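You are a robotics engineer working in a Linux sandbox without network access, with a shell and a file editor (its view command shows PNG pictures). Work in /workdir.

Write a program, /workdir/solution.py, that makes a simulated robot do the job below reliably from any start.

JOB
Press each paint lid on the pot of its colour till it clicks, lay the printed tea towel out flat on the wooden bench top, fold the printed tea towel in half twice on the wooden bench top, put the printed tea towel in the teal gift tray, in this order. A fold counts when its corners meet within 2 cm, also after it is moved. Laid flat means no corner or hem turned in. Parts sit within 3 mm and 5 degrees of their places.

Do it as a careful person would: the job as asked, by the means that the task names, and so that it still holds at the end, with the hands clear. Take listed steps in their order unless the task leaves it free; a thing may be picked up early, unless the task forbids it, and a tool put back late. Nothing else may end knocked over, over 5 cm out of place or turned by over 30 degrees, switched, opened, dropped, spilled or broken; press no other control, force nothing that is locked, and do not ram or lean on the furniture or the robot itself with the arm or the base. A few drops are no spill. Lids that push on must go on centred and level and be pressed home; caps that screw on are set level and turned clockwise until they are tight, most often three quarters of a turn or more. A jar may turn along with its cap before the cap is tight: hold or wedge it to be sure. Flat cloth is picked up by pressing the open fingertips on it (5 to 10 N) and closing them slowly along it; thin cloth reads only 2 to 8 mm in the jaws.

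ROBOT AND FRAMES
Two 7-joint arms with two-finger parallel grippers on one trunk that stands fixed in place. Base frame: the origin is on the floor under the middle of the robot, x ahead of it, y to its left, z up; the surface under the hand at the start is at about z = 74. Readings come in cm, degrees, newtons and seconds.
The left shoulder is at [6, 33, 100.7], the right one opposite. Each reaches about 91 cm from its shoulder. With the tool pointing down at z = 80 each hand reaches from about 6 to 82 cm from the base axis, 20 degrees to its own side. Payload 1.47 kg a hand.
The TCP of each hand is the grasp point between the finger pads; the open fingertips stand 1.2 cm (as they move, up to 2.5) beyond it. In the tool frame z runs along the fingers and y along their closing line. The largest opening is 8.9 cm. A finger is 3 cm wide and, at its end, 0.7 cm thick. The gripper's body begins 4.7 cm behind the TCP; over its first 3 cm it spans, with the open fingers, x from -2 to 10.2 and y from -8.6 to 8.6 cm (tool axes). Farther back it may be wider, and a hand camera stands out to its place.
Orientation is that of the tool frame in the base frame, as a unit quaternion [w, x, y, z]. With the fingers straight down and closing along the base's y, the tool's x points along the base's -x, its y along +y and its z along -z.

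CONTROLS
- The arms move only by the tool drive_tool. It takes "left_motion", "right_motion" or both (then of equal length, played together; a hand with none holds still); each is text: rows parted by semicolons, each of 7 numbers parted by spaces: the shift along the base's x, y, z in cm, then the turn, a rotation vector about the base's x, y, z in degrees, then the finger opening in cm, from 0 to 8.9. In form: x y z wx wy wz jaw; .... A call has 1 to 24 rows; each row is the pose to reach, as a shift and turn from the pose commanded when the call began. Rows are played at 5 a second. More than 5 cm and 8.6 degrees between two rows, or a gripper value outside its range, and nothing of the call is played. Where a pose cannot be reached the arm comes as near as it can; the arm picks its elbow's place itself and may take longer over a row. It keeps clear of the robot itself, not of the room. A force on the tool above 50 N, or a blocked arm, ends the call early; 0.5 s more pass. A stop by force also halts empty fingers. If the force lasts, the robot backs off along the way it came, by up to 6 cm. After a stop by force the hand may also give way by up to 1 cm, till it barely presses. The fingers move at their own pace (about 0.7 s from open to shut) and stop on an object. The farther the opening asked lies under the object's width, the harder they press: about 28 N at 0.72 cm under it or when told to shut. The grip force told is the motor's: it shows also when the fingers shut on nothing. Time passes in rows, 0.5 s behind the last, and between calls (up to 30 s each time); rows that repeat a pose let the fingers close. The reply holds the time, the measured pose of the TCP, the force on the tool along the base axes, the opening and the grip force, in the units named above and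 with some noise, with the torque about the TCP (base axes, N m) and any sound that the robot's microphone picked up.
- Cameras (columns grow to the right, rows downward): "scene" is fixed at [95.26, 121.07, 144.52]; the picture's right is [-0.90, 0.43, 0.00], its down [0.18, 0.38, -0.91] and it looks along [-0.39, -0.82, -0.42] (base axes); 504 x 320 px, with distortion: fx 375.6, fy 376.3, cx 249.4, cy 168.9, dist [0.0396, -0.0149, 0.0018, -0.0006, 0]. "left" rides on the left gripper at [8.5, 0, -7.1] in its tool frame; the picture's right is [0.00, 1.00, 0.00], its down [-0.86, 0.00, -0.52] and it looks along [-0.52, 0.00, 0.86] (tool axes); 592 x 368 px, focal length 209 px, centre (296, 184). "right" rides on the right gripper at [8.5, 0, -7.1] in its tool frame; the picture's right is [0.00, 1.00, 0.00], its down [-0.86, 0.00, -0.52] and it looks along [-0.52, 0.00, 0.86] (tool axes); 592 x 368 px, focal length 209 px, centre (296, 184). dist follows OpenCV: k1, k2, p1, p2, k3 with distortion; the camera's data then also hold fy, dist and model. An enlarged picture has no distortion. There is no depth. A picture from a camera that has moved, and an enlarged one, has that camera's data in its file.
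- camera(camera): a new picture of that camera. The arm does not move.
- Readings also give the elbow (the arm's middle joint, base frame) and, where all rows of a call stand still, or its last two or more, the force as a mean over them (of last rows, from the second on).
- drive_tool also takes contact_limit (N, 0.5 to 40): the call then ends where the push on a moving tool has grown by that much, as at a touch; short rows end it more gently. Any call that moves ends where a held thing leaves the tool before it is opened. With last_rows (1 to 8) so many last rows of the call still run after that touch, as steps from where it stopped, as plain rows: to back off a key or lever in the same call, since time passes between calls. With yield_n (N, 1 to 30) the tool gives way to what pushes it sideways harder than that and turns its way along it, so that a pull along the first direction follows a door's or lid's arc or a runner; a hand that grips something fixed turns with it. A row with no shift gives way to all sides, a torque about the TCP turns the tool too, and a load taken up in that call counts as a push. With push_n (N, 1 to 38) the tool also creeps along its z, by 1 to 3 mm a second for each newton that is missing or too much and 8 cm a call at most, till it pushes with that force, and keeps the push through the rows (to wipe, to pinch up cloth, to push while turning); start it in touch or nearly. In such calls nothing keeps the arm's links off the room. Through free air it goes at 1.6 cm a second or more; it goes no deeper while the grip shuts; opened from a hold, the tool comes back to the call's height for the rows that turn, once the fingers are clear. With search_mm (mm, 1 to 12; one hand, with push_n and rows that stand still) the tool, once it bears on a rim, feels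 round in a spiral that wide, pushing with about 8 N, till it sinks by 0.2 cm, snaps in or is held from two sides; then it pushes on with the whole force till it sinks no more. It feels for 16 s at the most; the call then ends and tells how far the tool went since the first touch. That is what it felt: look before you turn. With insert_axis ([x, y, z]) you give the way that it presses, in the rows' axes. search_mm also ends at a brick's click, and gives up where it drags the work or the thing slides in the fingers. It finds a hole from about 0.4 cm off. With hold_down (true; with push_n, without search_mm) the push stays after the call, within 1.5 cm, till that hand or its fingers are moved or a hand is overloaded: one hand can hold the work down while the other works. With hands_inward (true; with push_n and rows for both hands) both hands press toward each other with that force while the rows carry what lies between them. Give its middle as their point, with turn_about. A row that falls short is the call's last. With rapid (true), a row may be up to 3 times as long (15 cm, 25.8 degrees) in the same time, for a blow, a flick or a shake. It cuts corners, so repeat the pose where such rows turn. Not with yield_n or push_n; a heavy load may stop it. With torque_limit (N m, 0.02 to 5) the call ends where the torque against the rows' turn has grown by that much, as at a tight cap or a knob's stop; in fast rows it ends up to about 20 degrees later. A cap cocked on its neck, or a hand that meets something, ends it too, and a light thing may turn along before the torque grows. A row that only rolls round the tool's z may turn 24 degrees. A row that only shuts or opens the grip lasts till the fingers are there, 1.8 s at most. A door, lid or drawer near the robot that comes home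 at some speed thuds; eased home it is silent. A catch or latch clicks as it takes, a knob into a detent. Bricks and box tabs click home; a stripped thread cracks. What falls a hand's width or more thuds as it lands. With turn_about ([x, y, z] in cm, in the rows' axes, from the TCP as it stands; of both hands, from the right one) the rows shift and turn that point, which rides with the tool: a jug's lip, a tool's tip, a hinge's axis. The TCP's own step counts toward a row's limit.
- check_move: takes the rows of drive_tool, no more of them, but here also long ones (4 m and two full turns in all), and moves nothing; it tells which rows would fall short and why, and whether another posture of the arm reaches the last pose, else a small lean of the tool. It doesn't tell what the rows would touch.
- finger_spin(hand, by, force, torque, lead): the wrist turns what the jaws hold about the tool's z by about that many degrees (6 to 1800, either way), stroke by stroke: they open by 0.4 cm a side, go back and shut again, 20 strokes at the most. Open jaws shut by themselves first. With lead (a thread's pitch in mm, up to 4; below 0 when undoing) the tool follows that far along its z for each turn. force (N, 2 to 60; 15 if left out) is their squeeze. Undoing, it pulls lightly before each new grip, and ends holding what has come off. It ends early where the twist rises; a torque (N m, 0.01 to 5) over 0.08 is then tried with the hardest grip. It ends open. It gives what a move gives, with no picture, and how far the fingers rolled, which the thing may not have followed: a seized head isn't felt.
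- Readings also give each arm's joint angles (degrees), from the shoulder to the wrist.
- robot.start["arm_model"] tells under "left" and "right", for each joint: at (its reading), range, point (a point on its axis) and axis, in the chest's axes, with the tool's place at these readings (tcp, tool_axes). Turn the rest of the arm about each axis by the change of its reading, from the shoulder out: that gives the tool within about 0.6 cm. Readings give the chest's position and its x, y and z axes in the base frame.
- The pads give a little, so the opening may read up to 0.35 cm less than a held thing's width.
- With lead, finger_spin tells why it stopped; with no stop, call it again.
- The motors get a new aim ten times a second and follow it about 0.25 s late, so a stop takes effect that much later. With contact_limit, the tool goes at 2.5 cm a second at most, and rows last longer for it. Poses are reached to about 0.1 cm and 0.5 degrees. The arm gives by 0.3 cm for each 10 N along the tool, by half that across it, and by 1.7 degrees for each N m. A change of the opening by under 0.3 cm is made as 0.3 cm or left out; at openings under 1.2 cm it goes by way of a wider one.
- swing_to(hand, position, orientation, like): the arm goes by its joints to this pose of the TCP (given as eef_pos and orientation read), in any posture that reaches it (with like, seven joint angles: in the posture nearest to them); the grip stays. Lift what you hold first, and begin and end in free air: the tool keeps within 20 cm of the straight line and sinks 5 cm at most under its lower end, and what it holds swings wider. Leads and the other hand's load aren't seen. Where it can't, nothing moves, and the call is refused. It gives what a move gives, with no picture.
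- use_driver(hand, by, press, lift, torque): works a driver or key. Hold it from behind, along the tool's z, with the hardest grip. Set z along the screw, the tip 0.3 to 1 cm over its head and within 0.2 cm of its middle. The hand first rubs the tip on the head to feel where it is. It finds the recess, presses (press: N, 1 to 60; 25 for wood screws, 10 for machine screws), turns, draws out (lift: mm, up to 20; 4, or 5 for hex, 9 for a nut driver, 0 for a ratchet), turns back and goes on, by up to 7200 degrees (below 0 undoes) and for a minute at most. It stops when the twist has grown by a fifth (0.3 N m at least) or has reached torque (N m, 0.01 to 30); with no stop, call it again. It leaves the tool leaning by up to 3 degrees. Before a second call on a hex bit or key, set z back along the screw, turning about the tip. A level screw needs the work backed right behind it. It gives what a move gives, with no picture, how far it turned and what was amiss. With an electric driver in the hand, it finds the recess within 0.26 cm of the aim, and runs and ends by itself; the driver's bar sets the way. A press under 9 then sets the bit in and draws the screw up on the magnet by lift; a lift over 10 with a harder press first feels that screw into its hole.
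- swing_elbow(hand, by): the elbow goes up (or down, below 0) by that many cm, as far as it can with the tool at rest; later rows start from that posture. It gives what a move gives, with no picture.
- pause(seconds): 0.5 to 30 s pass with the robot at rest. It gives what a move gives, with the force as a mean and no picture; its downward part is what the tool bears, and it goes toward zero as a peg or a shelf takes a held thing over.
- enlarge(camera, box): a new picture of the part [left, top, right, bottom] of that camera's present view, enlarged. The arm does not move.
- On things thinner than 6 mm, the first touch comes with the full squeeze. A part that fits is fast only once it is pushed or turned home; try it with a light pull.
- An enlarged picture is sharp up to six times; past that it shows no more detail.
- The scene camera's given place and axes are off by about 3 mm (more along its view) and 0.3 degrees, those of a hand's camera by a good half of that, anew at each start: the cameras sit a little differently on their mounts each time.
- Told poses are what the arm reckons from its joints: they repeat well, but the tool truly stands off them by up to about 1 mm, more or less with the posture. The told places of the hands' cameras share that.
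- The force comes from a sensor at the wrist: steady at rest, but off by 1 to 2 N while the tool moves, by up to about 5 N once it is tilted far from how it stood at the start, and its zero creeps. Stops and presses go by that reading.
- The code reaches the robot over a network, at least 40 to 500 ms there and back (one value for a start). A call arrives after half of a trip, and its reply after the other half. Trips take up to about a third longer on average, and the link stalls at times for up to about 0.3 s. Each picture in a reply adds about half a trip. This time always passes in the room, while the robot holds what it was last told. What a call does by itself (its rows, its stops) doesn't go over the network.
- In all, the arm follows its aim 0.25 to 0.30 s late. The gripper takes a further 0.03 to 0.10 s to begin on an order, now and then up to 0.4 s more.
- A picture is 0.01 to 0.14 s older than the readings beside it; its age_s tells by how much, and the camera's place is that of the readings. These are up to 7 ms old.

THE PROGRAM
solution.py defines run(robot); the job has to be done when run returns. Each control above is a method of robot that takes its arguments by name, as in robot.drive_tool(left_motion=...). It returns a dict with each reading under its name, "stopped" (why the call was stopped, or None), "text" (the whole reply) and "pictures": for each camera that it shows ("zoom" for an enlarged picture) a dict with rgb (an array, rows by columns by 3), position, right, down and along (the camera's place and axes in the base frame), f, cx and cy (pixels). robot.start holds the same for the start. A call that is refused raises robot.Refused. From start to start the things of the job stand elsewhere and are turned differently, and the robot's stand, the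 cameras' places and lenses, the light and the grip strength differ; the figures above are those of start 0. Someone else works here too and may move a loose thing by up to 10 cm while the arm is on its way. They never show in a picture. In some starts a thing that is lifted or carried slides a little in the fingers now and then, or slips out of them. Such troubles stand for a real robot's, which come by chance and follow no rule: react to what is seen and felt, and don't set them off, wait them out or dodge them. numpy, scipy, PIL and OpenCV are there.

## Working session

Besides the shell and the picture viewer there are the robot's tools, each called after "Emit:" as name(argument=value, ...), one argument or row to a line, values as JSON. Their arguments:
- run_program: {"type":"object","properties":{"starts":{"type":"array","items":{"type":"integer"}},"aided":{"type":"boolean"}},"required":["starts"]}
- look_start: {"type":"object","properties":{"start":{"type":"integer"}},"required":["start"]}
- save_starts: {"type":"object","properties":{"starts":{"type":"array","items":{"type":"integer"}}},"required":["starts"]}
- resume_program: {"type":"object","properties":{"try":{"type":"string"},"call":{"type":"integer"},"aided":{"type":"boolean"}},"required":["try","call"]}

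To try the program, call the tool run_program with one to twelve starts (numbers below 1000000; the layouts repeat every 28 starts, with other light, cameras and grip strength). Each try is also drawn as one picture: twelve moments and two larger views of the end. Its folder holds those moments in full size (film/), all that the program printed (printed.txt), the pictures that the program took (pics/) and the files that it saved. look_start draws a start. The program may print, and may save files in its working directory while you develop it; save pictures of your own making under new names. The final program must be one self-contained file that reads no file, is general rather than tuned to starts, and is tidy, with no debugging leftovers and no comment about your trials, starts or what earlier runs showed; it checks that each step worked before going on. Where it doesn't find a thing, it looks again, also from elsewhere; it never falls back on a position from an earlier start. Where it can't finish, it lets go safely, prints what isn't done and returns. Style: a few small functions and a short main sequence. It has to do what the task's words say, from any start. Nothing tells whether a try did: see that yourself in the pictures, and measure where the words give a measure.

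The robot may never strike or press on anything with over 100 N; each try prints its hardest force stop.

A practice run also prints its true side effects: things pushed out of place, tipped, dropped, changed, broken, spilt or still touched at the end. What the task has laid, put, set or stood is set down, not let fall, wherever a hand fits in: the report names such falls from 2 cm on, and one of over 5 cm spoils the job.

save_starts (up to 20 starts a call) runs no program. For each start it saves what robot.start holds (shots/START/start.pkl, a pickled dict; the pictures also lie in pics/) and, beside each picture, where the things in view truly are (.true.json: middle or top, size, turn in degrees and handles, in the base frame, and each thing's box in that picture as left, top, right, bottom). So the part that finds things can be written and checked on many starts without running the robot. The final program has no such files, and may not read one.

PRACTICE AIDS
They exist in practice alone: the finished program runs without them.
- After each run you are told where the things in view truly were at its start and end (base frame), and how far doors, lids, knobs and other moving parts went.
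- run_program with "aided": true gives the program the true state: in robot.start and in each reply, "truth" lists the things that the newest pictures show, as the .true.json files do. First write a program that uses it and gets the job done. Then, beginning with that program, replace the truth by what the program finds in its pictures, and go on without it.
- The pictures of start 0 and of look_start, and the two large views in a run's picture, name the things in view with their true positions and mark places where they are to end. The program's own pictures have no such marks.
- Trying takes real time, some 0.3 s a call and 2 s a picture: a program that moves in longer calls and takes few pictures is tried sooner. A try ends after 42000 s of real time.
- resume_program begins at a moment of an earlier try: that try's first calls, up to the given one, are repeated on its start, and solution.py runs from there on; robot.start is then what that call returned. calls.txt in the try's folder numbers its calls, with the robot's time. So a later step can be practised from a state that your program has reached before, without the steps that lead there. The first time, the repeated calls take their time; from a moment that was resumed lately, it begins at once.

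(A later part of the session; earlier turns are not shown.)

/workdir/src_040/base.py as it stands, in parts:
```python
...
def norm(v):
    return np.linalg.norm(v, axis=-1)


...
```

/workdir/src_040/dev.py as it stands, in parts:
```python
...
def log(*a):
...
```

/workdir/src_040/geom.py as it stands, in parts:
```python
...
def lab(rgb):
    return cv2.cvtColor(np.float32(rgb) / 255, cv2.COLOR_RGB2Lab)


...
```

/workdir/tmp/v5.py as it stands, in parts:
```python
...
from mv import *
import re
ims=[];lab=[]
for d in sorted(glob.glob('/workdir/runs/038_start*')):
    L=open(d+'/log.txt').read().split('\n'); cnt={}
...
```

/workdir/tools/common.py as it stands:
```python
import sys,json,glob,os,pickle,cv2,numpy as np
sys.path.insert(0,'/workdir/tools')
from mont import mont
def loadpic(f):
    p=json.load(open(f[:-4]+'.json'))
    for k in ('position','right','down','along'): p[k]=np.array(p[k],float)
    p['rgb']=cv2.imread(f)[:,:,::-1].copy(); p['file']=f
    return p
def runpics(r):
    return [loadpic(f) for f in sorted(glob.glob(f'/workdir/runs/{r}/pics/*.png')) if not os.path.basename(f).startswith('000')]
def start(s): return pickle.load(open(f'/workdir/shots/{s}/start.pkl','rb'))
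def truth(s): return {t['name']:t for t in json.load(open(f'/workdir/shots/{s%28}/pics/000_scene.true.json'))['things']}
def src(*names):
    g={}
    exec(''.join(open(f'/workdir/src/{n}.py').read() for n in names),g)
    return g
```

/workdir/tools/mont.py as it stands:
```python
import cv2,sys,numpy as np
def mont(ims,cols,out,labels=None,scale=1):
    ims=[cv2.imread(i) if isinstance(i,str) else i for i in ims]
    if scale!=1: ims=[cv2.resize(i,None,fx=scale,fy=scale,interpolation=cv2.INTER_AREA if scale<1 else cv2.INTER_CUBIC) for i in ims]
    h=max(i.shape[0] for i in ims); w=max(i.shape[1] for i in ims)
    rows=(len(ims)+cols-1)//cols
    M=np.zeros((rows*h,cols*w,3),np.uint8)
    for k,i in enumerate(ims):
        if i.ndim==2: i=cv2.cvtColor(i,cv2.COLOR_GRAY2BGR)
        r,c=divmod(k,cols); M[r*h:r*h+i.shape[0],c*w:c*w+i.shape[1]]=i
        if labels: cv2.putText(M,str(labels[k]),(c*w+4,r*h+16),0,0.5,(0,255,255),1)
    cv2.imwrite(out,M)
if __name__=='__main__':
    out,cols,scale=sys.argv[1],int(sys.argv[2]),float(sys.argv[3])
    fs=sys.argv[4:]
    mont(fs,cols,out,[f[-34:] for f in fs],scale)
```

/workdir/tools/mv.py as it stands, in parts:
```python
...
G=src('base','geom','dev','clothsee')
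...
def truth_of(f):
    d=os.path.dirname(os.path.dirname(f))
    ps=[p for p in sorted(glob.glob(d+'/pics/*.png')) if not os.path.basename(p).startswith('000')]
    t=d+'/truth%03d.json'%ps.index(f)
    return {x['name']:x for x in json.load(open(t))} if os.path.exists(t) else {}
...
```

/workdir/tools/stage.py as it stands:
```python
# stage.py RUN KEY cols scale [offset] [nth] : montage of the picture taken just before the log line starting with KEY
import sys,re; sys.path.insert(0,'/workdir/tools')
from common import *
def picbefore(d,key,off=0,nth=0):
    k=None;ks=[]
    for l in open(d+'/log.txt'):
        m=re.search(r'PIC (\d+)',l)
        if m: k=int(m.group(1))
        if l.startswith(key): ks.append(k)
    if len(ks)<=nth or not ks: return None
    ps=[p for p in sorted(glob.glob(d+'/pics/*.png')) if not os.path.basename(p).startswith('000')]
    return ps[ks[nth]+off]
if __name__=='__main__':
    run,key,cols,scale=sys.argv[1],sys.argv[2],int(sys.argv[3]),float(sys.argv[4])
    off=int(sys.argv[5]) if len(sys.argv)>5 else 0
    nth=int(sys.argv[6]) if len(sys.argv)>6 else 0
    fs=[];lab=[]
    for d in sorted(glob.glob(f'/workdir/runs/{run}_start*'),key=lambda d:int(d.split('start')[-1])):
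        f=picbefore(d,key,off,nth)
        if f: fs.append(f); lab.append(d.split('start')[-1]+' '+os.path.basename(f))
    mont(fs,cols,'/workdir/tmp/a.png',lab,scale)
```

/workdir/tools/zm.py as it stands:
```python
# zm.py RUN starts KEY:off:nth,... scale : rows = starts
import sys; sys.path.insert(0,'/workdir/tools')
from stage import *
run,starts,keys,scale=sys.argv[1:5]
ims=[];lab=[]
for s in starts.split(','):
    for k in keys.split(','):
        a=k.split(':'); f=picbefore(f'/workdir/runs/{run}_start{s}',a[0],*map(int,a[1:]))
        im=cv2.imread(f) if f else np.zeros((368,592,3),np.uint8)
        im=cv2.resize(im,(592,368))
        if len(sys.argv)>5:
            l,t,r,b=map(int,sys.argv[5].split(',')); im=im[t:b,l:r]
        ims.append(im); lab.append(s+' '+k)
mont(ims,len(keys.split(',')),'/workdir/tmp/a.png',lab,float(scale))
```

```bash
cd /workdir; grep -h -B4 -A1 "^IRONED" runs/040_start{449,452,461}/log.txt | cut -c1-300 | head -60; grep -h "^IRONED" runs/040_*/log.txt
```

```text
#116 [905] t=226.5  l n=1 [50.56, 3.15, 74.23, 277.38, 0.16, 0.01] F[-3.1, 1.6, 12.8] w0.00 j7=101 | r n=1 [53.45, -27.65, 74.07, 97.38, 0.34, -0.3] F[-4.5, -0.7, 17.3] w0.00 j7=93 |   
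LOAD [12.9, -3.42, 0.0, -0.52] [16.8, -19.07, 0.0, -0.74]
PRESS
#117 [925] t=230.7  l n=14 [54.79, 3.65, 72.84, 277.38, 0.1, -0.24] F[-1.2, -0.8, 6.5] w8.72 j7=98 | r n=14 [57.5, -27.17, 72.6, 97.22, 0.34, -0.3] F[-1.8, -0.7, 7.6] w8.64 j7=94 |   
IRONED [6.5, 8.72] [7.6, 8.64]
#118 [929] t=231.8  l n=1 [54.63, 3.79, 76.5, 277.38, -0.08, -0.09] F[-0.3, 0.0, -0.2] w8.48 j7=101 | r n=1 [57.44, -27.17, 76.19, 97.22, 0.02, -0.32] F[-0.3, 0.2, 0.4] w8.52 j7=93 |  stopped in row 1 (right hand): the held thing left the tool; the commanded pose is now the measured one 
--
#361 [2542] t=714.2  r n=1 [52.11, -29.41, 74.1, 94.78, 0.17, -0.16] F[-1.8, 0.0, 7.3] w0.00 j7=90 |   
LOAD [7.2, 1.61, 0.0, -0.26]
PRESS
#362 [2556] t=717.9  r n=14 [56.29, -29.04, 73.02, 94.62, -0.07, -0.25] F[-2.0, -0.1, 6.4] w8.56 j7=90 |   
IRONED [6.4, 8.56]
#363 [2559] t=718.8  r n=1 [56.16, -29.1, 76.58, 94.78, 0.08, -0.08] F[0.1, -0.2, -0.1] w8.48 j7=90 |   
--
#113 [874] t=230.1  r n=1 [46.98, -30.8, 74.19, 93.08, 0.41, -0.07] F[-2.5, -0.7, 10.8] w0.00 j7=99 |   
LOAD [10.7, -7.24, 0.0, -0.26]
PRESS
#114 [890] t=233.8  r n=14 [51.12, -30.57, 73.03, 93.32, -0.24, -0.25] F[-2.3, -1.2, 8.8] w8.71 j7=103 |   
IRONED [8.8, 8.71]
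#115 [895] t=235.1  r n=1 [51.04, -30.58, 76.66, 93.32, 0.0, -0.16] F[0.3, -0.5, 0.0] w8.48 j7=99 |  stopped in row 1 (right hand): the held thing left the tool; the commanded pose is now the measured one 
--
#271 [2037] t=569.3  r n=1 [47.93, -31.67, 74.21, 94.46, 0.01, -0.16] F[-2.8, -0.3, 10.4] w0.00 j7=98 |   
LOAD [10.1, 3.43, 0.0, -0.26]
PRESS
#272 [2053] t=573.1  r n=14 [52.12, -31.36, 72.87, 94.46, -0.08, -0.08] F[-1.5, 0.0, 5.5] w8.68 j7=101 |   
IRONED [5.5, 8.68]
#273 [2057] t=574.3  r n=1 [52.06, -31.27, 76.69, 94.46, 0.16, 0.01] F[0.3, 0.0, 0.0] w8.48 j7=98 |   
--
#311 [2244] t=635.9  l n=1 [58.14, -10.48, 74.43, 285.21, 0.18, -0.14] F[-2.2, 0.9, 7.1] w0.00 j7=154 |   
LOAD [7.3, 1.98, 0.0, -0.06]
PRESS
#312 [2265] t=639.6  l n=14 [62.14, -9.34, 73.24, 285.37, 0.02, -0.16] F[-2.6, 0.0, 6.3] w8.64 j7=149 |   
IRONED [6.3, 8.64]
#313 [2271] t=641.0  l n=1 [62.21, -9.25, 76.98, 285.37, 1.73, -1.32] F[-0.6, -0.8, 0.0] w8.48 j7=149 |  stopped in row 1 (left hand): the held thing left the tool; the commanded pose is now the measured one 
--
#454 [3166] t=929.3  l n=1 [47.1, -0.27, 74.21, 272.43, 0.16, 0.17] F[-2.9, -0.5, 9.5] w0.00 j7=90 | r n=1 [47.25, -31.31, 74.19, 92.19, 0.16, 0.0] F[-1.2, 0.9, 9.0] w0.00 j7=88 |   
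LOAD [9.1, -3.98, 0.0, -0.26] [8.8, -0.23, 0.0, -0.26]
PRESS
#455 [3181] t=933.0  l n=14 [51.21, -0.15, 73.06, 272.11, 0.01, -0.32] F[-2.8, -0.5, 7.4] w8.60 j7=89 | r n=14 [51.37, -31.18, 72.99, 92.11, 0.0, -0.16] F[-2.5, 0.3, 8.5] w8.68 j7=88 |   
IRONED [7.4, 8.6] [8.5, 8.68]
#456 [3185] t=934.3  l n=1 [51.24, -0.11, 76.68, 272.11, 0.25, -0.4] F[-0.8, -0.6, 0.4] w8.44 j7=90 | r n=1 [51.36, -31.15, 76.64, 92.27, 0.17, -0.16] F[0.2, 0.1, -0.1] w8.48 j7=88 |  stopped in row 1 (right hand): the held thing left the tool; the commanded pose is now the measured one 
--
#113 [831] t=207.0  l n=1 [47.23, 14.57, 74.18, 273.73, -0.01, 0.16] F[-1.4, 0.8, 8.5] w0.00 j7=136 | r n=1 [48.02, -16.01, 74.21, 93.49, 0.41, -0.23] F[-2.1, -0.7, 9.6] w0.00 j7=106 |   
LOAD [8.4, -8.54, 0.0, -0.26] [9.9, -2.79, 0.0, -0.26]
PRESS
#114 [853] t=211.2  l n=14 [51.4, 14.82, 73.02, 273.65, -0.41, 0.23] F[-1.7, -0.4, 7.4] w8.65 j7=134 | r n=14 [52.24, -15.66, 73.04, 93.49, -0.16, -0.0] F[-2.2, -0.5, 8.7] w8.65 j7=103 |   
IRONED [7.4, 8.65] [8.7, 8.65]
#115 [857] t=212.2  l n=1 [51.39, 14.95, 76.64, 273.65, -0.09, 0.24] F[0.4, -0.4, 0.3] w8.47 j7=131 | r n=1 [52.22, -15.76, 76.61, 93.56, 0.16, 0.01] F[0.3, 0.0, -0.4] w8.40 j7=104 |  stopped in row 1 (left hand): the held thing left the tool; the commanded pose is now the measured one 
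--
#313 [2159] t=597.9  r n=1 [48.48, -15.76, 74.19, 92.75, 0.4, 0.09] F[-1.8, -0.6, 9.2] w0.00 j7=102 |   
LOAD [9.6, 0.93, 0.0, -0.26]
PRESS
#314 [2175] t=602.0  r n=14 [52.64, -15.52, 73.04, 92.43, -0.4, -0.09] F[-1.4, -0.1, 8.3] w8.60 j7=99 |   
IRONED [8.3, 8.6]
#315 [2178] t=603.1  r n=1 [52.6, -15.57, 76.66, 92.43, -0.16, -0.0] F[0.2, 0.0, -0.4] w8.40 j7=101 |  stopped in row 1 (right hand): the held thing left the tool; the commanded pose is now the measured one 
IRONED [6.5, 8.72] [7.6, 8.64]
IRONED [6.4, 8.56]
IRONED [8.8, 8.71]
IRONED [5.5, 8.68]
IRONED [6.3, 8.64]
IRONED [7.4, 8.6] [8.5, 8.68]
IRONED [4.6, 8.74]
IRONED [9.1, 8.42] [8.6, 8.66]
IRONED [7.4, 8.65] [8.7, 8.65]
IRONED [8.3, 8.6]
IRONED [10.4, 8.64]
IRONED [7.5, 8.67] [8.1, 8.67]
IRONED [8.6, 8.64] [7.5, 8.6]
IRONED [8.5, 8.68]
IRONED [7.0, 8.58]
IRONED [6.4, 8.25]
IRONED [6.9, 8.64]
IRONED [8.1, 8.64] [9.8, 8.57]
IRONED [8.1, 8.68] [8.6, 8.68]
IRONED [8.2, 8.64]
IRONED [6.6, 8.6] [8.0, 8.68]
IRONED [7.1, 8.6]
```

```bash
cd /workdir; for s in 455 472 461 468 449; do echo == $s; grep -E -A1 "^PINS" runs/040_start$s/log.txt | grep -vE "^--" | cut -c1-220 | head -12; done
```

```text
== 455
PINS [-0.4, 1.35] [-0.1, 1.04]
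#154 [1036] t=266.6  l n=1 [58.54, -22.18, 75.17, 286.68, 5.97, -19.37] F[0.2, -0.3, -0.1] w0.00 j7=137 | r n=1 [42.04, -24.35, 74.78, 286.68, 5.92, -19.05] F[-0.1, -0.6, 0.7] w0.00 j7=-44 |   
PINS [-0.6, 1.17] [0.6, 0.78]
#155 [1040] t=267.6  l n=1 [58.54, -22.19, 74.95, 286.68, 5.97, -19.37] F[0.1, -0.2, 1.0] w0.00 j7=137 | r n=1 [42.12, -24.35, 74.69, 286.68, 5.92, -19.05] F[-1.4, -1.0, 6.2] w0.00 j7=-44 |   
PINS [0.5, 0.95] [6.1, 0.69]
#156 [1043] t=268.5  l n=1 [58.53, -22.18, 74.9, 286.68, 6.04, -19.28] F[0.0, 0.0, 3.0] w0.00 j7=137 | r n=1 [42.17, -24.34, 74.67, 286.68, 6.01, -19.12] F[-3.5, -1.4, 13.5] w0.00 j7=-43 |   
PINS [2.5, 0.9] [13.4, 0.67]
#157 [1047] t=269.4  l n=1 [58.56, -22.19, 74.88, 286.52, 6.01, -19.29] F[-0.4, 0.5, 4.1] w0.00 j7=137 | r n=1 [42.18, -24.34, 74.65, 286.68, 6.01, -19.12] F[-3.1, -1.4, 11.6] w0.00 j7=-43 |   
PINS [3.6, 0.88] [11.5, 0.65]
#158 [1057] t=271.3  l n=6 [63.37, -20.85, 74.95, 286.52, 5.71, -19.5] F[-3.4, -1.1, 4.4] w0.00 j7=136 |   
PINS [0.3, 0.58] [1.6, 0.74]
#193 [1279] t=327.1  l n=1 [43.7, 19.92, 74.84, 300.25, -0.14, 0.21] F[-0.1, -0.5, 1.7] w0.00 j7=130 | r n=1 [34.17, 2.12, 74.93, 300.41, 0.31, 0.08] F[-0.1, 0.0, 2.2] w0.00 j7=-38 |   
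== 472
PINS [0.2, 0.74] [0.3, 0.65]
#182 [1127] t=287.4  l n=1 [58.28, -7.51, 74.52, 276.0, -0.15, -0.17] F[-0.2, -0.4, 1.4] w0.00 j7=136 | r n=1 [41.92, -6.65, 74.38, 275.68, 0.14, 0.49] F[-0.1, -0.2, 2.2] w0.00 j7=-61 |   
PINS [1.2, 0.52] [2.1, 0.38]
#183 [1131] t=288.2  l n=1 [58.28, -7.53, 74.46, 276.0, -0.14, -0.33] F[-0.4, 0.2, 3.1] w0.00 j7=136 | r n=1 [41.94, -6.63, 74.33, 275.68, 0.22, 0.42] F[-1.5, -1.2, 5.8] w0.00 j7=-61 |   
PINS [2.9, 0.46] [5.7, 0.33]
#184 [1135] t=289.1  l n=1 [58.29, -7.54, 74.45, 276.0, -0.14, -0.33] F[-0.8, 0.6, 3.6] w0.00 j7=136 | r n=1 [42.01, -6.61, 74.29, 275.68, 0.38, 0.42] F[-2.5, -2.6, 12.1] w0.00 j7=-61 |   
PINS [3.4, 0.45] [12.0, 0.29]
#185 [1149] t=290.9  l n=6 [63.37, -7.03, 74.42, 276.0, -0.31, -0.34] F[-2.1, -0.7, 3.6] w0.00 j7=132 |   
PINS [-0.5, 0.69] [1.2, 0.7]
#220 [1340] t=342.8  l n=1 [35.63, 36.42, 74.92, 302.51, 0.0, 0.0] F[0.0, -0.2, 1.1] w0.00 j7=118 | r n=1 [26.54, 19.05, 74.95, 302.61, -0.36, 0.06] F[-0.9, -0.6, 4.4] w0.00 j7=-51 |   
PINS [0.4, 0.52] [4.4, 0.55]
#221 [1345] t=343.6  l n=1 [35.64, 36.4, 74.79, 302.51, 0.0, 0.0] F[-0.7, 0.0, 4.3] w0.00 j7=118 | r n=1 [26.57, 19.1, 74.89, 302.61, -0.3, 0.17] F[-1.7, -1.4, 7.7] w0.00 j7=-51 |   
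== 461
PINS [0.2, 0.62] [0.0, 0.62]
#451 [2887] t=829.3  l n=1 [54.19, -9.77, 74.46, 271.46, -0.24, 0.08] F[0.2, -0.1, 1.7] w0.00 j7=138 | r n=1 [37.35, -7.7, 74.38, 271.7, -0.24, -0.08] F[-0.1, -0.5, 0.7] w0.00 j7=-56 |   
PINS [1.3, 0.46] [1.3, 0.38]
#452 [2891] t=830.2  l n=1 [54.19, -9.77, 74.41, 271.46, -0.16, -0.0] F[-0.2, 0.2, 3.3] w0.00 j7=138 | r n=1 [37.41, -7.65, 74.32, 271.7, -0.08, -0.08] F[-0.9, -1.2, 4.8] w0.00 j7=-56 |   
PINS [2.9, 0.41] [5.4, 0.32]
#453 [2896] t=831.2  l n=1 [54.2, -9.79, 74.4, 271.46, -0.16, -0.0] F[-0.4, 0.4, 3.8] w0.00 j7=138 | r n=1 [37.49, -7.59, 74.29, 271.7, 0.0, 0.0] F[-1.2, -2.1, 10.3] w0.00 j7=-56 |   
PINS [3.4, 0.4] [10.9, 0.29]
#454 [2908] t=833.2  l n=6 [59.28, -9.83, 74.41, 271.13, -0.48, -0.17] F[-2.7, -0.9, 5.3] w0.00 j7=134 |   
PINS [0.3, 0.61] [-0.2, 0.66]
#490 [3102] t=890.9  l n=1 [39.85, 47.1, 74.83, 302.87, -0.1, 0.05] F[0.5, -0.2, 0.7] w0.00 j7=98 | r n=1 [29.69, 30.91, 74.85, 303.28, 0.15, -0.21] F[0.0, -0.6, 1.2] w0.00 j7=-53 |   
PINS [0.6, 0.43] [1.5, 0.45]
#491 [3107] t=891.8  l n=1 [39.89, 47.13, 74.75, 302.87, -0.1, 0.05] F[0.0, -0.4, 2.9] w0.00 j7=98 | r n=1 [29.69, 30.99, 74.77, 303.28, 0.2, -0.11] F[0.0, -0.7, 4.4] w0.00 j7=-53 |   
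== 468
PINS [1.2, 0.7] [0.5, 0.72]
#414 [2837] t=739.3  l n=1 [56.23, -10.14, 74.63, 283.49, -0.25, 0.05] F[0.5, 0.5, 2.8] w0.00 j7=153 | r n=1 [40.03, -11.51, 74.57, 283.65, 0.09, -0.07] F[-0.3, -0.1, 3.4] w0.00 j7=-67 |   
PINS [2.6, 0.63] [3.2, 0.57]
#415 [2842] t=740.1  l n=1 [56.23, -10.12, 74.62, 283.49, -0.25, 0.05] F[0.3, -0.2, 3.2] w0.00 j7=153 | r n=1 [40.13, -11.45, 74.5, 283.65, 0.34, -0.12] F[-1.6, -1.1, 8.7] w0.00 j7=-67 |   
PINS [3.0, 0.62] [8.5, 0.5]
#416 [2857] t=742.0  l n=6 [61.01, -9.08, 74.62, 283.4, -0.55, -0.15] F[-3.9, -1.1, 5.1] w0.00 j7=147 |   
PINS [0.1, 0.67] [0.1, 0.63]
#452 [3037] t=796.0  l n=1 [37.2, 37.08, 74.92, 300.51, 0.16, 0.04] F[0.6, -0.2, 0.7] w0.00 j7=112 | r n=1 [26.31, 21.56, 74.81, 300.67, 0.11, 0.2] F[0.6, -0.3, 2.6] w0.00 j7=-39 |   
PINS [0.8, 0.52] [2.0, 0.41]
#453 [3042] t=796.9  l n=1 [37.23, 37.08, 74.81, 300.51, 0.16, 0.04] F[0.1, -0.3, 3.7] w0.00 j7=112 | r n=1 [26.32, 21.57, 74.78, 300.67, 0.01, 0.26] F[0.3, -0.5, 5.3] w0.00 j7=-38 |   
PINS [3.8, 0.41] [4.7, 0.38]
#454 [3048] t=797.7  l n=1 [37.24, 37.08, 74.81, 300.51, 0.16, 0.04] F[0.3, 0.0, 3.8] w0.00 j7=112 | r n=1 [26.33, 21.63, 74.73, 300.67, 0.13, 0.45] F[-0.2, -2.1, 9.8] w0.00 j7=-38 |   
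== 449
PINS [0.9, 0.87] [-0.2, 0.87]
#416 [2831] t=788.0  l n=1 [61.16, -10.17, 74.76, 278.7, 1.1, -8.05] F[-0.6, -0.4, 2.3] w0.00 j7=146 | r n=1 [45.0, -10.04, 74.58, 278.37, 1.16, -8.13] F[-0.1, -0.2, 1.1] w0.00 j7=-43 |   
PINS [2.6, 0.76] [0.6, 0.58]
#417 [2835] t=789.0  l n=1 [61.15, -10.17, 74.72, 278.7, 1.1, -8.05] F[-1.0, -0.1, 3.2] w0.00 j7=146 | r n=1 [45.0, -10.04, 74.45, 278.37, 1.24, -8.04] F[-1.0, -0.9, 4.6] w0.00 j7=-43 |   
PINS [3.5, 0.72] [4.1, 0.45]
#418 [2841] t=790.0  l n=1 [61.15, -10.17, 74.72, 278.7, 1.1, -8.05] F[-0.8, -0.3, 3.0] w0.00 j7=146 | r n=1 [45.04, -10.02, 74.42, 278.37, 1.39, -7.87] F[-2.6, -2.1, 11.1] w0.00 j7=-43 |   
PINS [3.3, 0.72] [10.6, 0.42]
#419 [2852] t=792.0  l n=6 [66.3, -9.32, 74.52, 278.7, 0.94, -8.06] F[-1.1, -0.2, 1.4] w0.00 j7=139 |   
PINS [0.1, 0.6] [0.0, 0.59]
#454 [3036] t=849.2  l n=1 [46.29, 34.83, 74.88, 306.0, -0.05, -0.1] F[-0.6, -0.2, 1.0] w0.00 j7=125 | r n=1 [38.61, 18.75, 74.7, 306.25, 0.05, -0.41] F[0.0, 0.0, 0.3] w0.00 j7=-48 |   
PINS [1.2, 0.48] [-0.1, 0.3]
#455 [3042] t=850.2  l n=1 [46.3, 34.83, 74.81, 306.0, -0.05, -0.1] F[-1.0, 0.0, 3.4] w0.00 j7=125 | r n=1 [38.62, 18.79, 74.57, 306.25, 0.05, -0.41] F[-0.3, -0.6, 3.1] w0.00 j7=-48 |   
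```

```bash
cd /workdir; cat > tmp/w2.py <<'E'
import sys,re,glob,numpy as np
def tw(l): return np.array([list(map(float,t.split())) for t in re.findall(r'\(([-\d. ]+)\)',l.split('TW')[1].split('xy')[0])])
def f(v): return '('+' '.join('%4.1f'%x for x in v)+')'
for d in sorted(glob.glob('/workdir/runs/040_start*')):
    L=open(d+'/log.txt').read().split('\n'); st=None
    for l in L:
        if l.startswith('VIEW_flat') and l.split()[2]=='True' and st is None:
            c=tw(l); m=c.mean(0); o=[int(np.argmax((c-m)[:,:2]@v)) for v in ((1,-1),(-1,-1),(-1,1),(1,1))]; z0=c[o,2]
        if l.startswith('CORNERS 0'): a=tw(l)[o]; st=0
        if l.startswith('IRONED') and st==0: st=l.count('[')
        if l.startswith(('ENDS 2',)): st=None
        if l.startswith(('CORNERS 1','VIEW_flat')) and st:
            b=tw(l)[o]
            print(d[-3:],st,'z0',f(z0[1:3]),'R',f((a[0]-a[1])[:2]*(1,-1)),'->',f((b[0]-b[1])[:2]*(1,-1)),'zB %.1f %.1f zT %.1f %.1f'%(a[0,2],b[0,2],a[1,2],b[1,2]),' L',f((a[3]-a[2])[:2]),'->',f((b[3]-b[2])[:2]),'zB %.1f %.1f zT %.1f %.1f'%(a[3,2],b[3,2],a[2,2],b[2,2])); st=None
E
python tmp/w2.py
```

```text
449 2 z0 ( 0.6  0.6) R ( 2.5  0.1) -> ( 2.5  0.1) zB 0.4 0.4 zT 1.5 1.5  L ( 0.5  0.5) -> ( 0.5  0.3) zB 1.5 1.5 zT 1.3 1.4
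449 1 z0 ( 0.1  0.5) R ( 2.6  0.3) -> ( 1.7  0.3) zB 0.1 0.1 zT 1.6 1.8  L (-0.3  1.8) -> (-0.3  1.8) zB 0.6 0.6 zT 1.9 2.0
452 1 z0 ( 1.3  0.5) R ( 7.8 -0.1) -> ( 5.0 -0.3) zB 1.5 1.5 zT 1.1 0.6  L ( 1.1  1.9) -> ( 2.6  1.4) zB 1.3 1.3 zT 3.1 2.1
452 1 z0 ( 0.1  0.1) R ( 2.4 -1.3) -> ( 2.2 -1.6) zB 1.2 1.2 zT 1.5 1.5  L ( 0.1  1.8) -> (-0.2  1.8) zB 1.3 1.3 zT 2.0 2.0
452 2 z0 ( 1.0  0.1) R ( 1.0  0.2) -> ( 1.0  0.3) zB 1.3 1.4 zT 0.6 0.7  L ( 1.6  0.2) -> ( 1.7  0.3) zB 1.6 1.7 zT 1.4 1.6
455 2 z0 ( 0.2  0.1) R ( 0.2 -2.7) -> (-0.3 -2.6) zB 0.9 0.9 zT 1.7 1.8  L ( 1.8  0.2) -> ( 1.1  0.1) zB 0.1 0.1 zT 2.1 1.6
461 2 z0 ( 0.8  0.6) R ( 0.8  0.5) -> ( 0.8  0.1) zB 0.1 0.1 zT 0.4 0.5  L ( 0.3  0.5) -> ( 0.2  0.3) zB 0.8 0.4 zT 0.9 0.6
461 1 z0 ( 0.1  0.2) R ( 0.1 -0.8) -> ( 0.6 -0.2) zB 0.2 0.4 zT 1.4 1.8  L ( 1.7  0.3) -> ( 1.7  0.2) zB 0.7 0.7 zT 2.4 2.4
468 1 z0 ( 0.2  1.2) R ( 0.2 -0.0) -> ( 0.2 -0.0) zB 0.1 0.1 zT 1.5 1.6  L (-1.8  1.1) -> (-1.9  1.1) zB 0.5 0.5 zT 0.3 0.3
472 2 z0 ( 0.1  0.5) R ( 1.7 -0.1) -> ( 1.8 -0.1) zB 0.9 1.0 zT 1.9 1.9  L ( 0.4  0.6) -> ( 0.4  0.2) zB 1.0 0.6 zT 1.2 0.7
473 2 z0 ( 1.4  0.6) R ( 1.2 -1.0) -> ( 1.2 -0.8) zB 0.1 0.1 zT 0.2 0.2  L ( 0.5  0.4) -> (-0.2  0.7) zB 1.4 0.8 zT 1.2 0.9
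473 1 z0 ( 0.5  0.3) R (-0.9 -0.9) -> (-0.8 -0.4) zB 0.7 0.6 zT 2.3 1.7  L ( 1.4  0.4) -> ( 1.3  0.5) zB 0.5 0.3 zT 1.9 1.8
475 1 z0 ( 0.2  0.1) R ( 0.5 -0.7) -> ( 0.5 -0.5) zB 0.6 0.3 zT 2.0 1.8  L (-0.1  0.6) -> ( 0.0  0.6) zB 0.6 0.6 zT 1.9 1.9
477 2 z0 ( 2.0  0.1) R ( 2.6 -0.0) -> ( 0.9 -0.4) zB 1.4 1.4 zT 0.3 0.4  L ( 0.3  0.6) -> ( 0.1  0.8) zB 0.1 0.1 zT 1.3 1.4
480 2 z0 ( 1.0  0.5) R ( 1.3  0.3) -> ( 1.1 -0.0) zB 1.2 1.1 zT 0.6 0.6  L ( 0.2  0.8) -> ( 0.1  0.8) zB 1.4 1.4 zT 1.2 1.2
483 1 z0 ( 0.2  0.4) R ( 1.4 -0.7) -> ( 1.4 -0.9) zB 0.1 0.1 zT 2.2 1.9  L ( 0.3  0.7) -> ( 0.3  0.7) zB 1.4 1.4 zT 1.5 1.5
483 2 z0 ( 0.5  0.1) R ( 2.2 -0.0) -> ( 2.4 -0.2) zB 1.3 1.0 zT 1.2 1.1  L ( 3.7  1.8) -> (-0.1  1.3) zB 1.6 1.1 zT 0.7 1.8
489 1 z0 ( 0.9  0.5) R ( 1.5 -0.8) -> ( 1.6 -0.8) zB 0.1 0.1 zT 0.6 0.5  L ( 3.1  1.2) -> ( 2.3  0.5) zB 0.1 0.1 zT 2.0 2.0
```

```bash
cd /workdir; python - <<'E'
p='/workdir/tools/common.py'; s=open(p).read()
s=s.replace("""    p['rgb']=cv2.imread(f)[:,:,::-1].copy(); p['file']=f
    return p
""","""    p['rgb']=cv2.imread(f)[:,:,::-1].copy(); p['file']=f
    if not raw and '/runs/' in f and not f.endswith('scene.png'):
        d=os.path.dirname(os.path.dirname(f)); cam=f[:-4].split('_')[-1]
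        if cam=='zoom':
            ps=[q for q in sorted(glob.glob(d+'/pics/*.png')) if not os.path.basename(q).startswith('000')]
            cam=re.search(r'PIC %d (\\w+)'%ps.index(f),open(d+'/log.txt').read()).group(1)
        if cam!='scene':
            if (d,cam) not in GAINS: GAINS[d,cam]=src('base','geom')['white_balance'](loadpic(d+'/pics/000_%s.png'%cam,True))
            p['rgb']=np.uint8(np.minimum(p['rgb']*GAINS[d,cam],255))
    return p
""").replace("def loadpic(f):","import re\nGAINS={}\ndef loadpic(f,raw=False):")
open(p,'w').write(s)
E
cat > tools/pl.py <<'E'
# pl.py RUN start:KEY[:off[:nth]],... cols half cell : plan views centred on the towel's true middle, with true corners (L1..L4 unlabelled)
import sys; sys.path.insert(0,'/workdir/tools')
from mv import *
run,keys,cols,half,cell=sys.argv[1:6]; half=float(half); cell=float(cell)
ims=[];lab=[]
for k in keys.split(','):
    a=k.split(':'); f=picbefore(f'/workdir/runs/{run}_start{a[0]}',a[1],*map(int,a[2:]))
    if not f: continue
    pic=loadpic(f); T=truth_of(f)['printed tea towel']; c=np.array(T['own_corners']); t=np.array((T.get('centre') or T.get('middle'))[:2])
    P=G['Plan'](pic,74.6,t-half,t+half,cell); im=np.uint8(P.rgb[:,:,::-1]).copy()
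    for p in c: cv2.circle(im,tuple(int(v) for v in ((p[:2]-P.low)/P.cell)[::-1]),3,(255,0,255),1)
    ims.append(im[::-1,::-1].copy()); lab.append(k)
mont(ims,int(cols),'/workdir/tmp/a.png',lab,1.0)
E
python tools/pl.py 040 472:FOLDED:0:1,472:JUDGE,455:FOLDED:0:1,455:JUDGE,461:FOLDED:0:1,461:JUDGE,468:FOLDED:0:1,468:JUDGE,449:FOLDED:0:1,449:JUDGE 4 16 0.08
```

```text
(no output)
```

View /workdir/tmp/a.png

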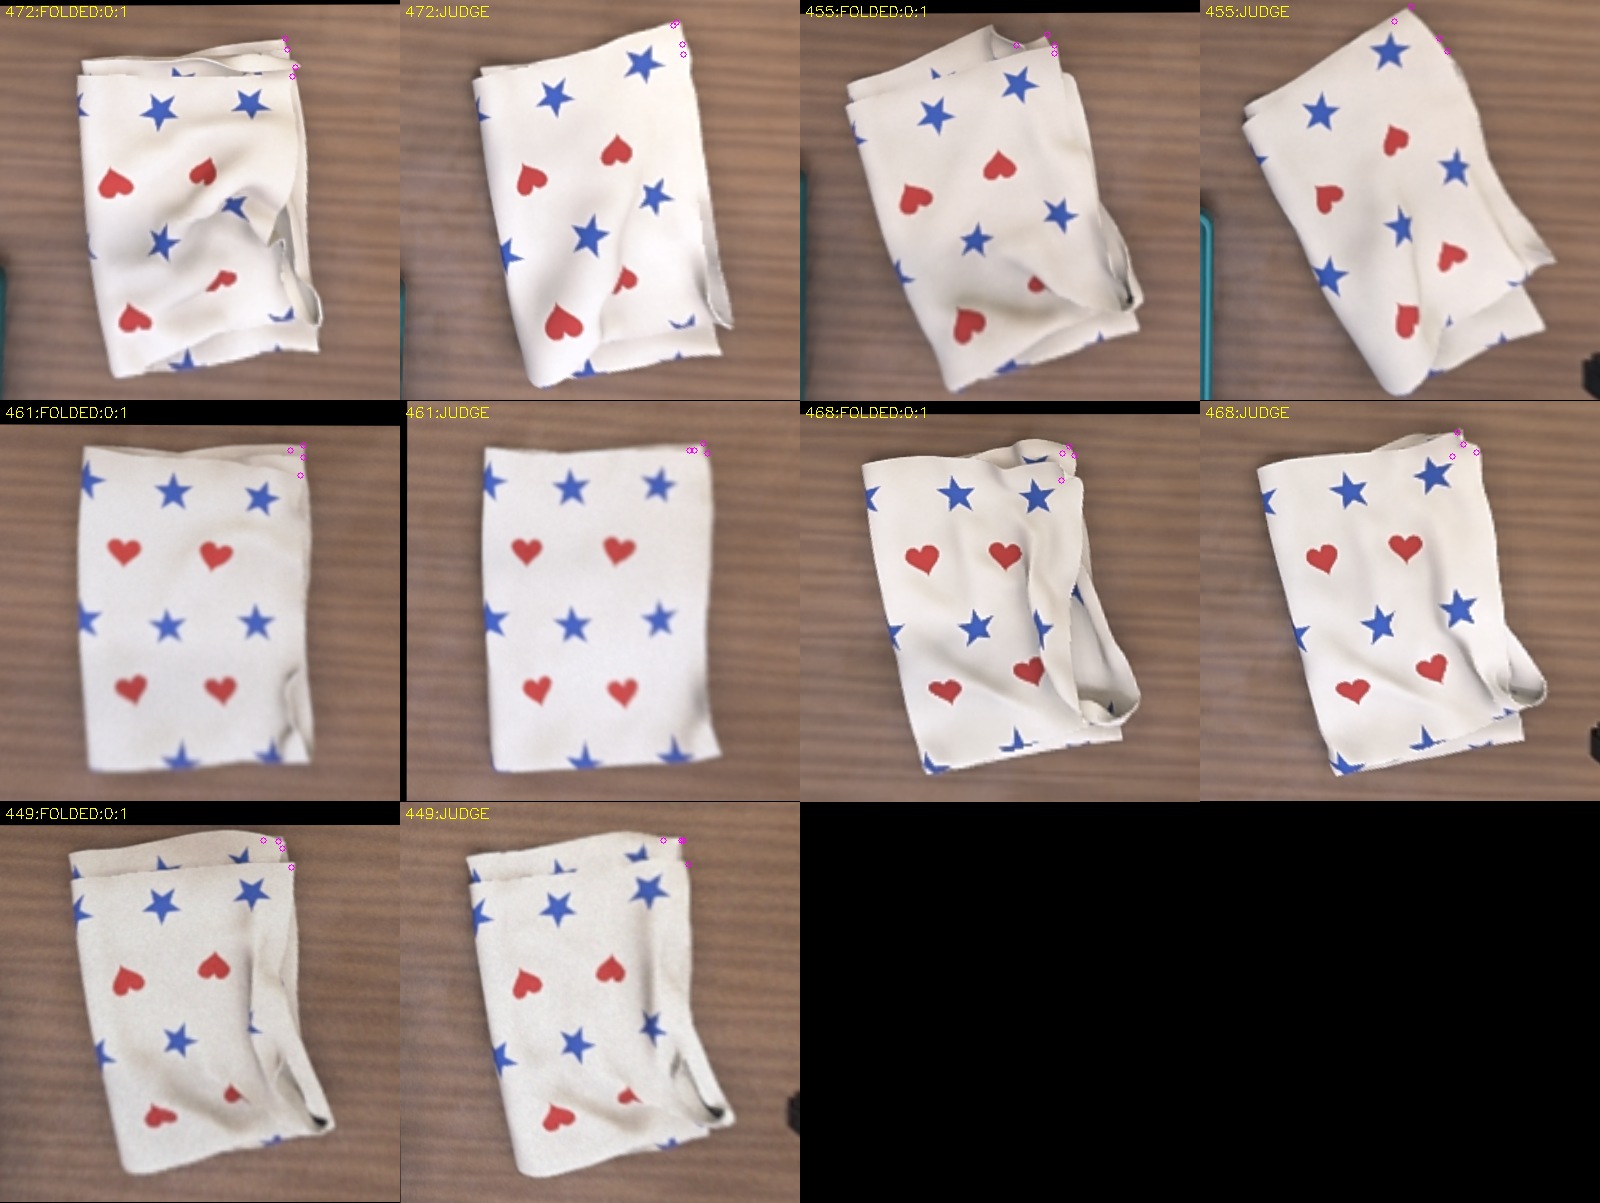

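```bash
cd /workdir; cat > tmp/w3.py <<'E'
import sys,re,glob,numpy as np
def nums(l): return [float(x) for x in re.findall(r'-?\d+\.?\d*',l.split('TW')[0])]
def tw(l): return np.array([list(map(float,t.split())) for t in re.findall(r'\(([-\d. ]+)\)',l.split('TW')[1].split('xy')[0])])
for run in sys.argv[1:]:
  for d in sorted(glob.glob(f'/workdir/runs/{run}_start*')):
    L=open(d+'/log.txt').read().split('\n'); e=None; n=0
    for i,l in enumerate(L):
        if l.startswith('ENDS 2'): e=np.array(nums(l)[2:6]).reshape(2,2); n+=1; c0=tw(l)
        if l.startswith('TAILS') and e is not None:
            t=np.array(nums(l)[:4]).reshape(2,2); c=tw(l); low=c[np.argsort(c[:,2])[:2]]
            a=(t[0]-t[1])/np.linalg.norm(t[0]-t[1]); top=c0[np.argsort(-c0[:,1])[:2]]; b=(e[0]-e[1])/np.linalg.norm(e[0]-e[1])
            print(d[-12:],'tries',n,'top len %.1f ang %.0f'%(np.linalg.norm(e[0]-e[1]),np.degrees(np.arctan2(b[1],b[0]))),'true hems',((top[:,:2]-e[0])@b).round(1),'| low len %.1f ang %.0f'%(np.linalg.norm(t[0]-t[1]),np.degrees(np.arctan2(a[1],a[0]))),'true hems',((low[:,:2]-t[0])@a).round(1)); e=None; n=0
E
python tmp/w3.py 039 040; python tools/zm.py 040 472,455,461,468,449 "ENDS 2:0:0,Z_edge:0:-2,TAILS:0:-1,Z_down:0:-2" 0.68
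```

```text
039_start416 tries 1 top len 23.8 ang 0 true hems [-0.2  0.2] | low len 23.5 ang 5 true hems [ 0.6 -1. ]
039_start419 tries 1 top len 23.9 ang -1 true hems [-0.7  0.2] | low len 23.6 ang 10 true hems [-0.4  0. ]
039_start421 tries 1 top len 24.3 ang 1 true hems [-1.1 -0.7] | low len 24.1 ang 10 true hems [ 0.5 -0.9]
039_start424 tries 2 top len 23.8 ang -0 true hems [-1.  -0.2] | low len 24.0 ang 11 true hems [ 0.1 -1. ]
039_start427 tries 1 top len 22.4 ang 5 true hems [ 0.1 -6.2] | low len 24.1 ang 10 true hems [-1.5 -8.3]
039_start433 tries 1 top len 23.8 ang -1 true hems [-0.8 -0.8] | low len 24.2 ang 3 true hems [-0.9 -0.2]
039_start440 tries 1 top len 24.1 ang -1 true hems [-0.7 -0.3] | low len 24.1 ang 6 true hems [ 0.5 -0.4]
039_start444 tries 2 top len 22.1 ang 2 true hems [-0.3 -4.5] | low len 24.0 ang 7 true hems [  0.6 -11.8]
039_start445 tries 1 top len 22.7 ang 5 true hems [-0.  -0.9] | low len 23.2 ang 13 true hems [-0.4 -1.2]
039_start447 tries 1 top len 24.7 ang -0 true hems [-0.2 -1.1] | low len 24.4 ang 8 true hems [-0.3 -1.7]
040_start449 tries 2 top len 23.4 ang 1 true hems [-0.4  0.1] | low len 23.6 ang 5 true hems [ 0.2 -1.5]
040_start452 tries 1 top len 23.5 ang 13 true hems [-0.4 -0.6] | low len 24.1 ang 16 true hems [ 0.1 -2.5]
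040_start455 tries 1 top len 23.9 ang 8 true hems [-0.4  0. ] | low len 23.9 ang 13 true hems [ 0.4 -1.2]
040_start461 tries 1 top len 24.3 ang -4 true hems [-0.3 -2. ] | low len 23.9 ang 3 true hems [ 0.4 -0.7]
040_start468 tries 1 top len 24.1 ang 4 true hems [-0.1 -0.2] | low len 23.8 ang 12 true hems [-0.7 -0.8]
040_start472 tries 3 top len 22.6 ang 2 true hems [-0.9  0.4] | low len 24.1 ang 8 true hems [ 0.6 -1. ]
040_start475 tries 1 top len 24.3 ang -2 true hems [-1.1 -0.5] | low len 23.7 ang 6 true hems [ 0.4 -0. ]
040_start477 tries 1 top len 24.3 ang 0 true hems [-0.4 -0.2] | low len 24.2 ang 12 true hems [ 0.2 -0.3]
```

View /workdir/tmp/a.png

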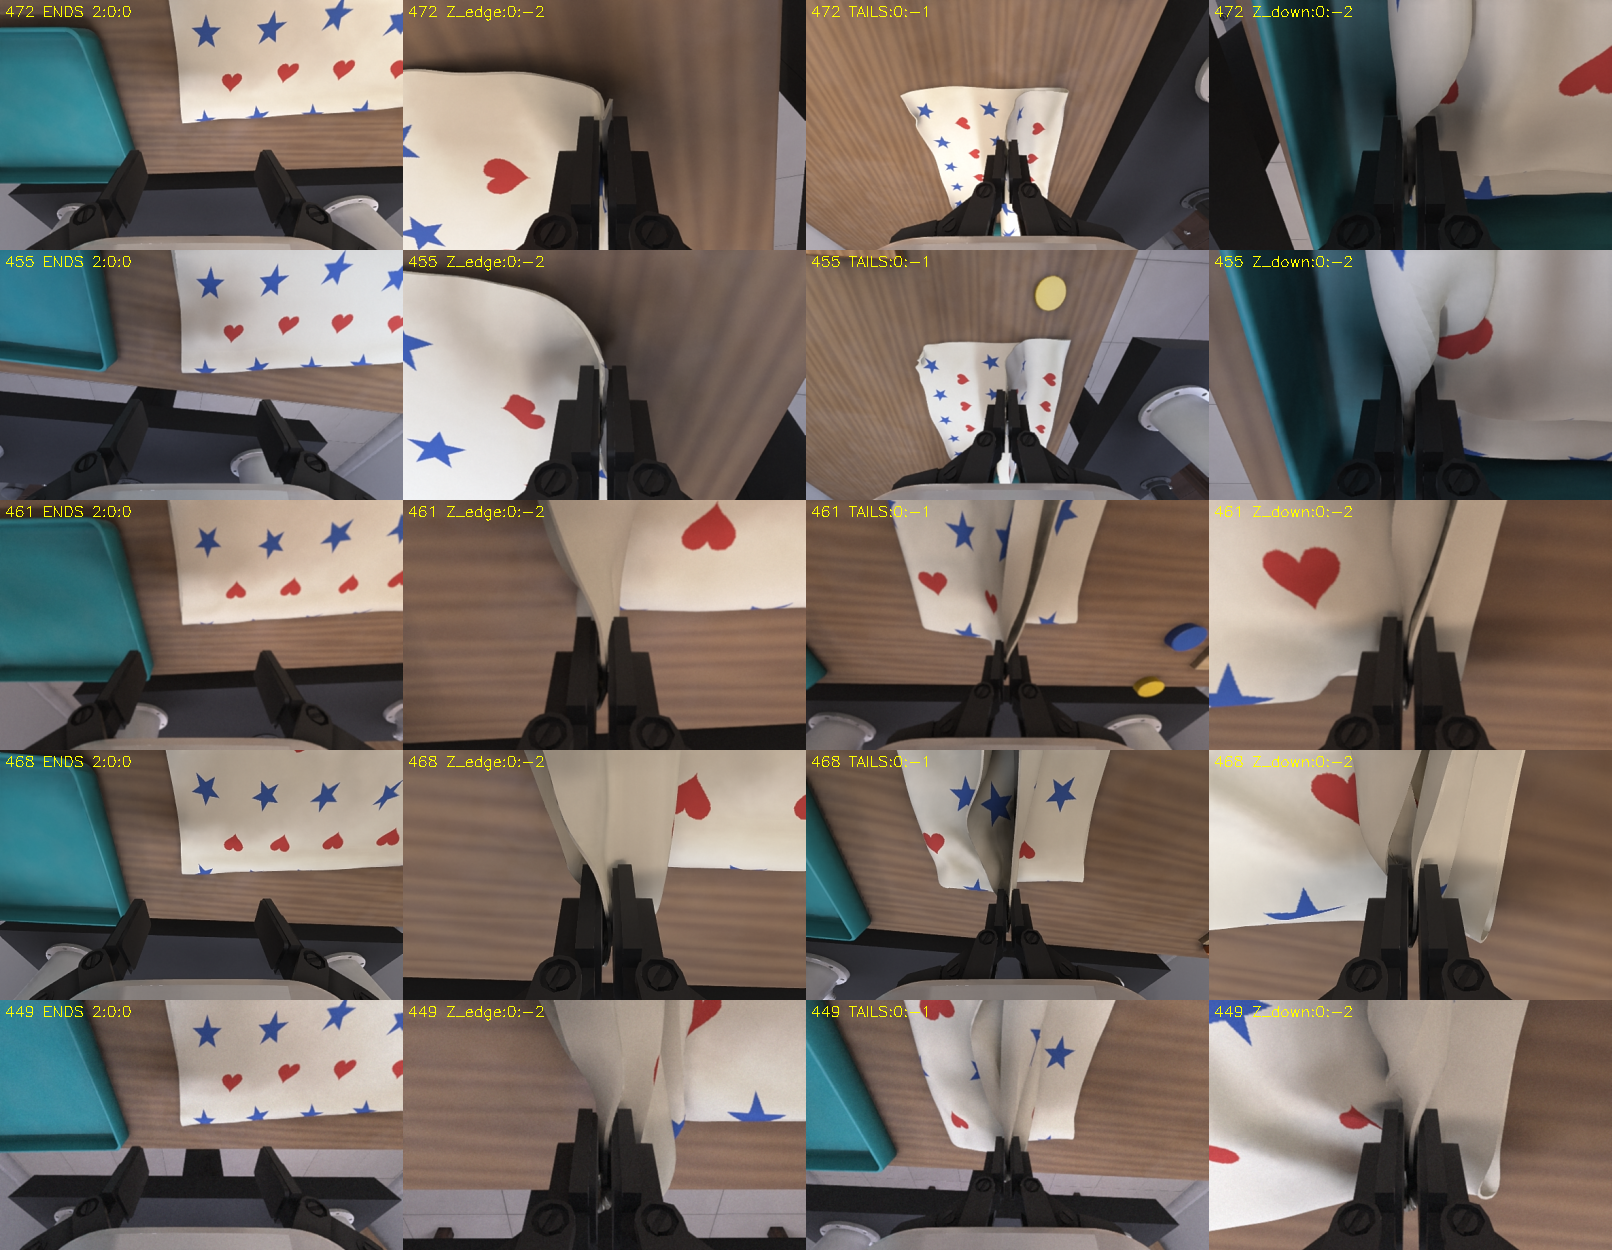

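```bash
cd /workdir; cat > tools/ov2.py <<'E'
# ov2.py RUN.. : after fold 2: lower ends (green), hands at set-down (cyan), true corners
import sys; sys.path.insert(0,'/workdir/tools')
from mv import *
def nums(l): return [float(x) for x in re.findall(r'-?\d+\.?\d*',l.split('TW')[0])]
ims=[];lab=[]
for run in sys.argv[1:]:
  for d in sorted(glob.glob(f'/workdir/runs/{run}_start*')):
    L=open(d+'/log.txt').read().split('\n'); e=None; ps=[p for p in sorted(glob.glob(d+'/pics/*.png')) if not os.path.basename(p).startswith('000')]
    for l in L:
        m=re.search(r'PIC (\d+)',l)
        if m: k=int(m.group(1))
        if l.startswith('ENDS 2'): e=1
        if l.startswith('VIEW_flat'): e=None
        if l.startswith('TAILS'): t=np.array(nums(l)[:4]).reshape(2,2)
        if l.startswith('DOWN'): h=np.array(nums(l)[:6]).reshape(2,3)
        if l.startswith('FOLDED') and e:
            e=None; f=ps[k]; pic=loadpic(f); c=np.array(truth_of(f)['printed tea towel']['own_corners']); m=t.mean(0)+(-1,7)
            P=G['Plan'](pic,74.6,m-(16,14),m+(16,14),0.1); im=np.uint8(P.rgb[:,:,::-1]).copy()
            for pts,col in ((c,(255,0,255)),(t,(0,200,0)),(h,(255,255,0))):
                for p in pts: cv2.circle(im,tuple(int(v) for v in ((p[:2]-P.low)/P.cell)[::-1]),3,col,-1 if col!=(255,0,255) else 1)
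            ims.append(im[::-1,::-1].copy()); lab.append(d[-12:])
mont(ims,6,'/workdir/tmp/a.png',lab,1.0)
E
python tools/ov2.py 039 040
```

```text
(no output)
```

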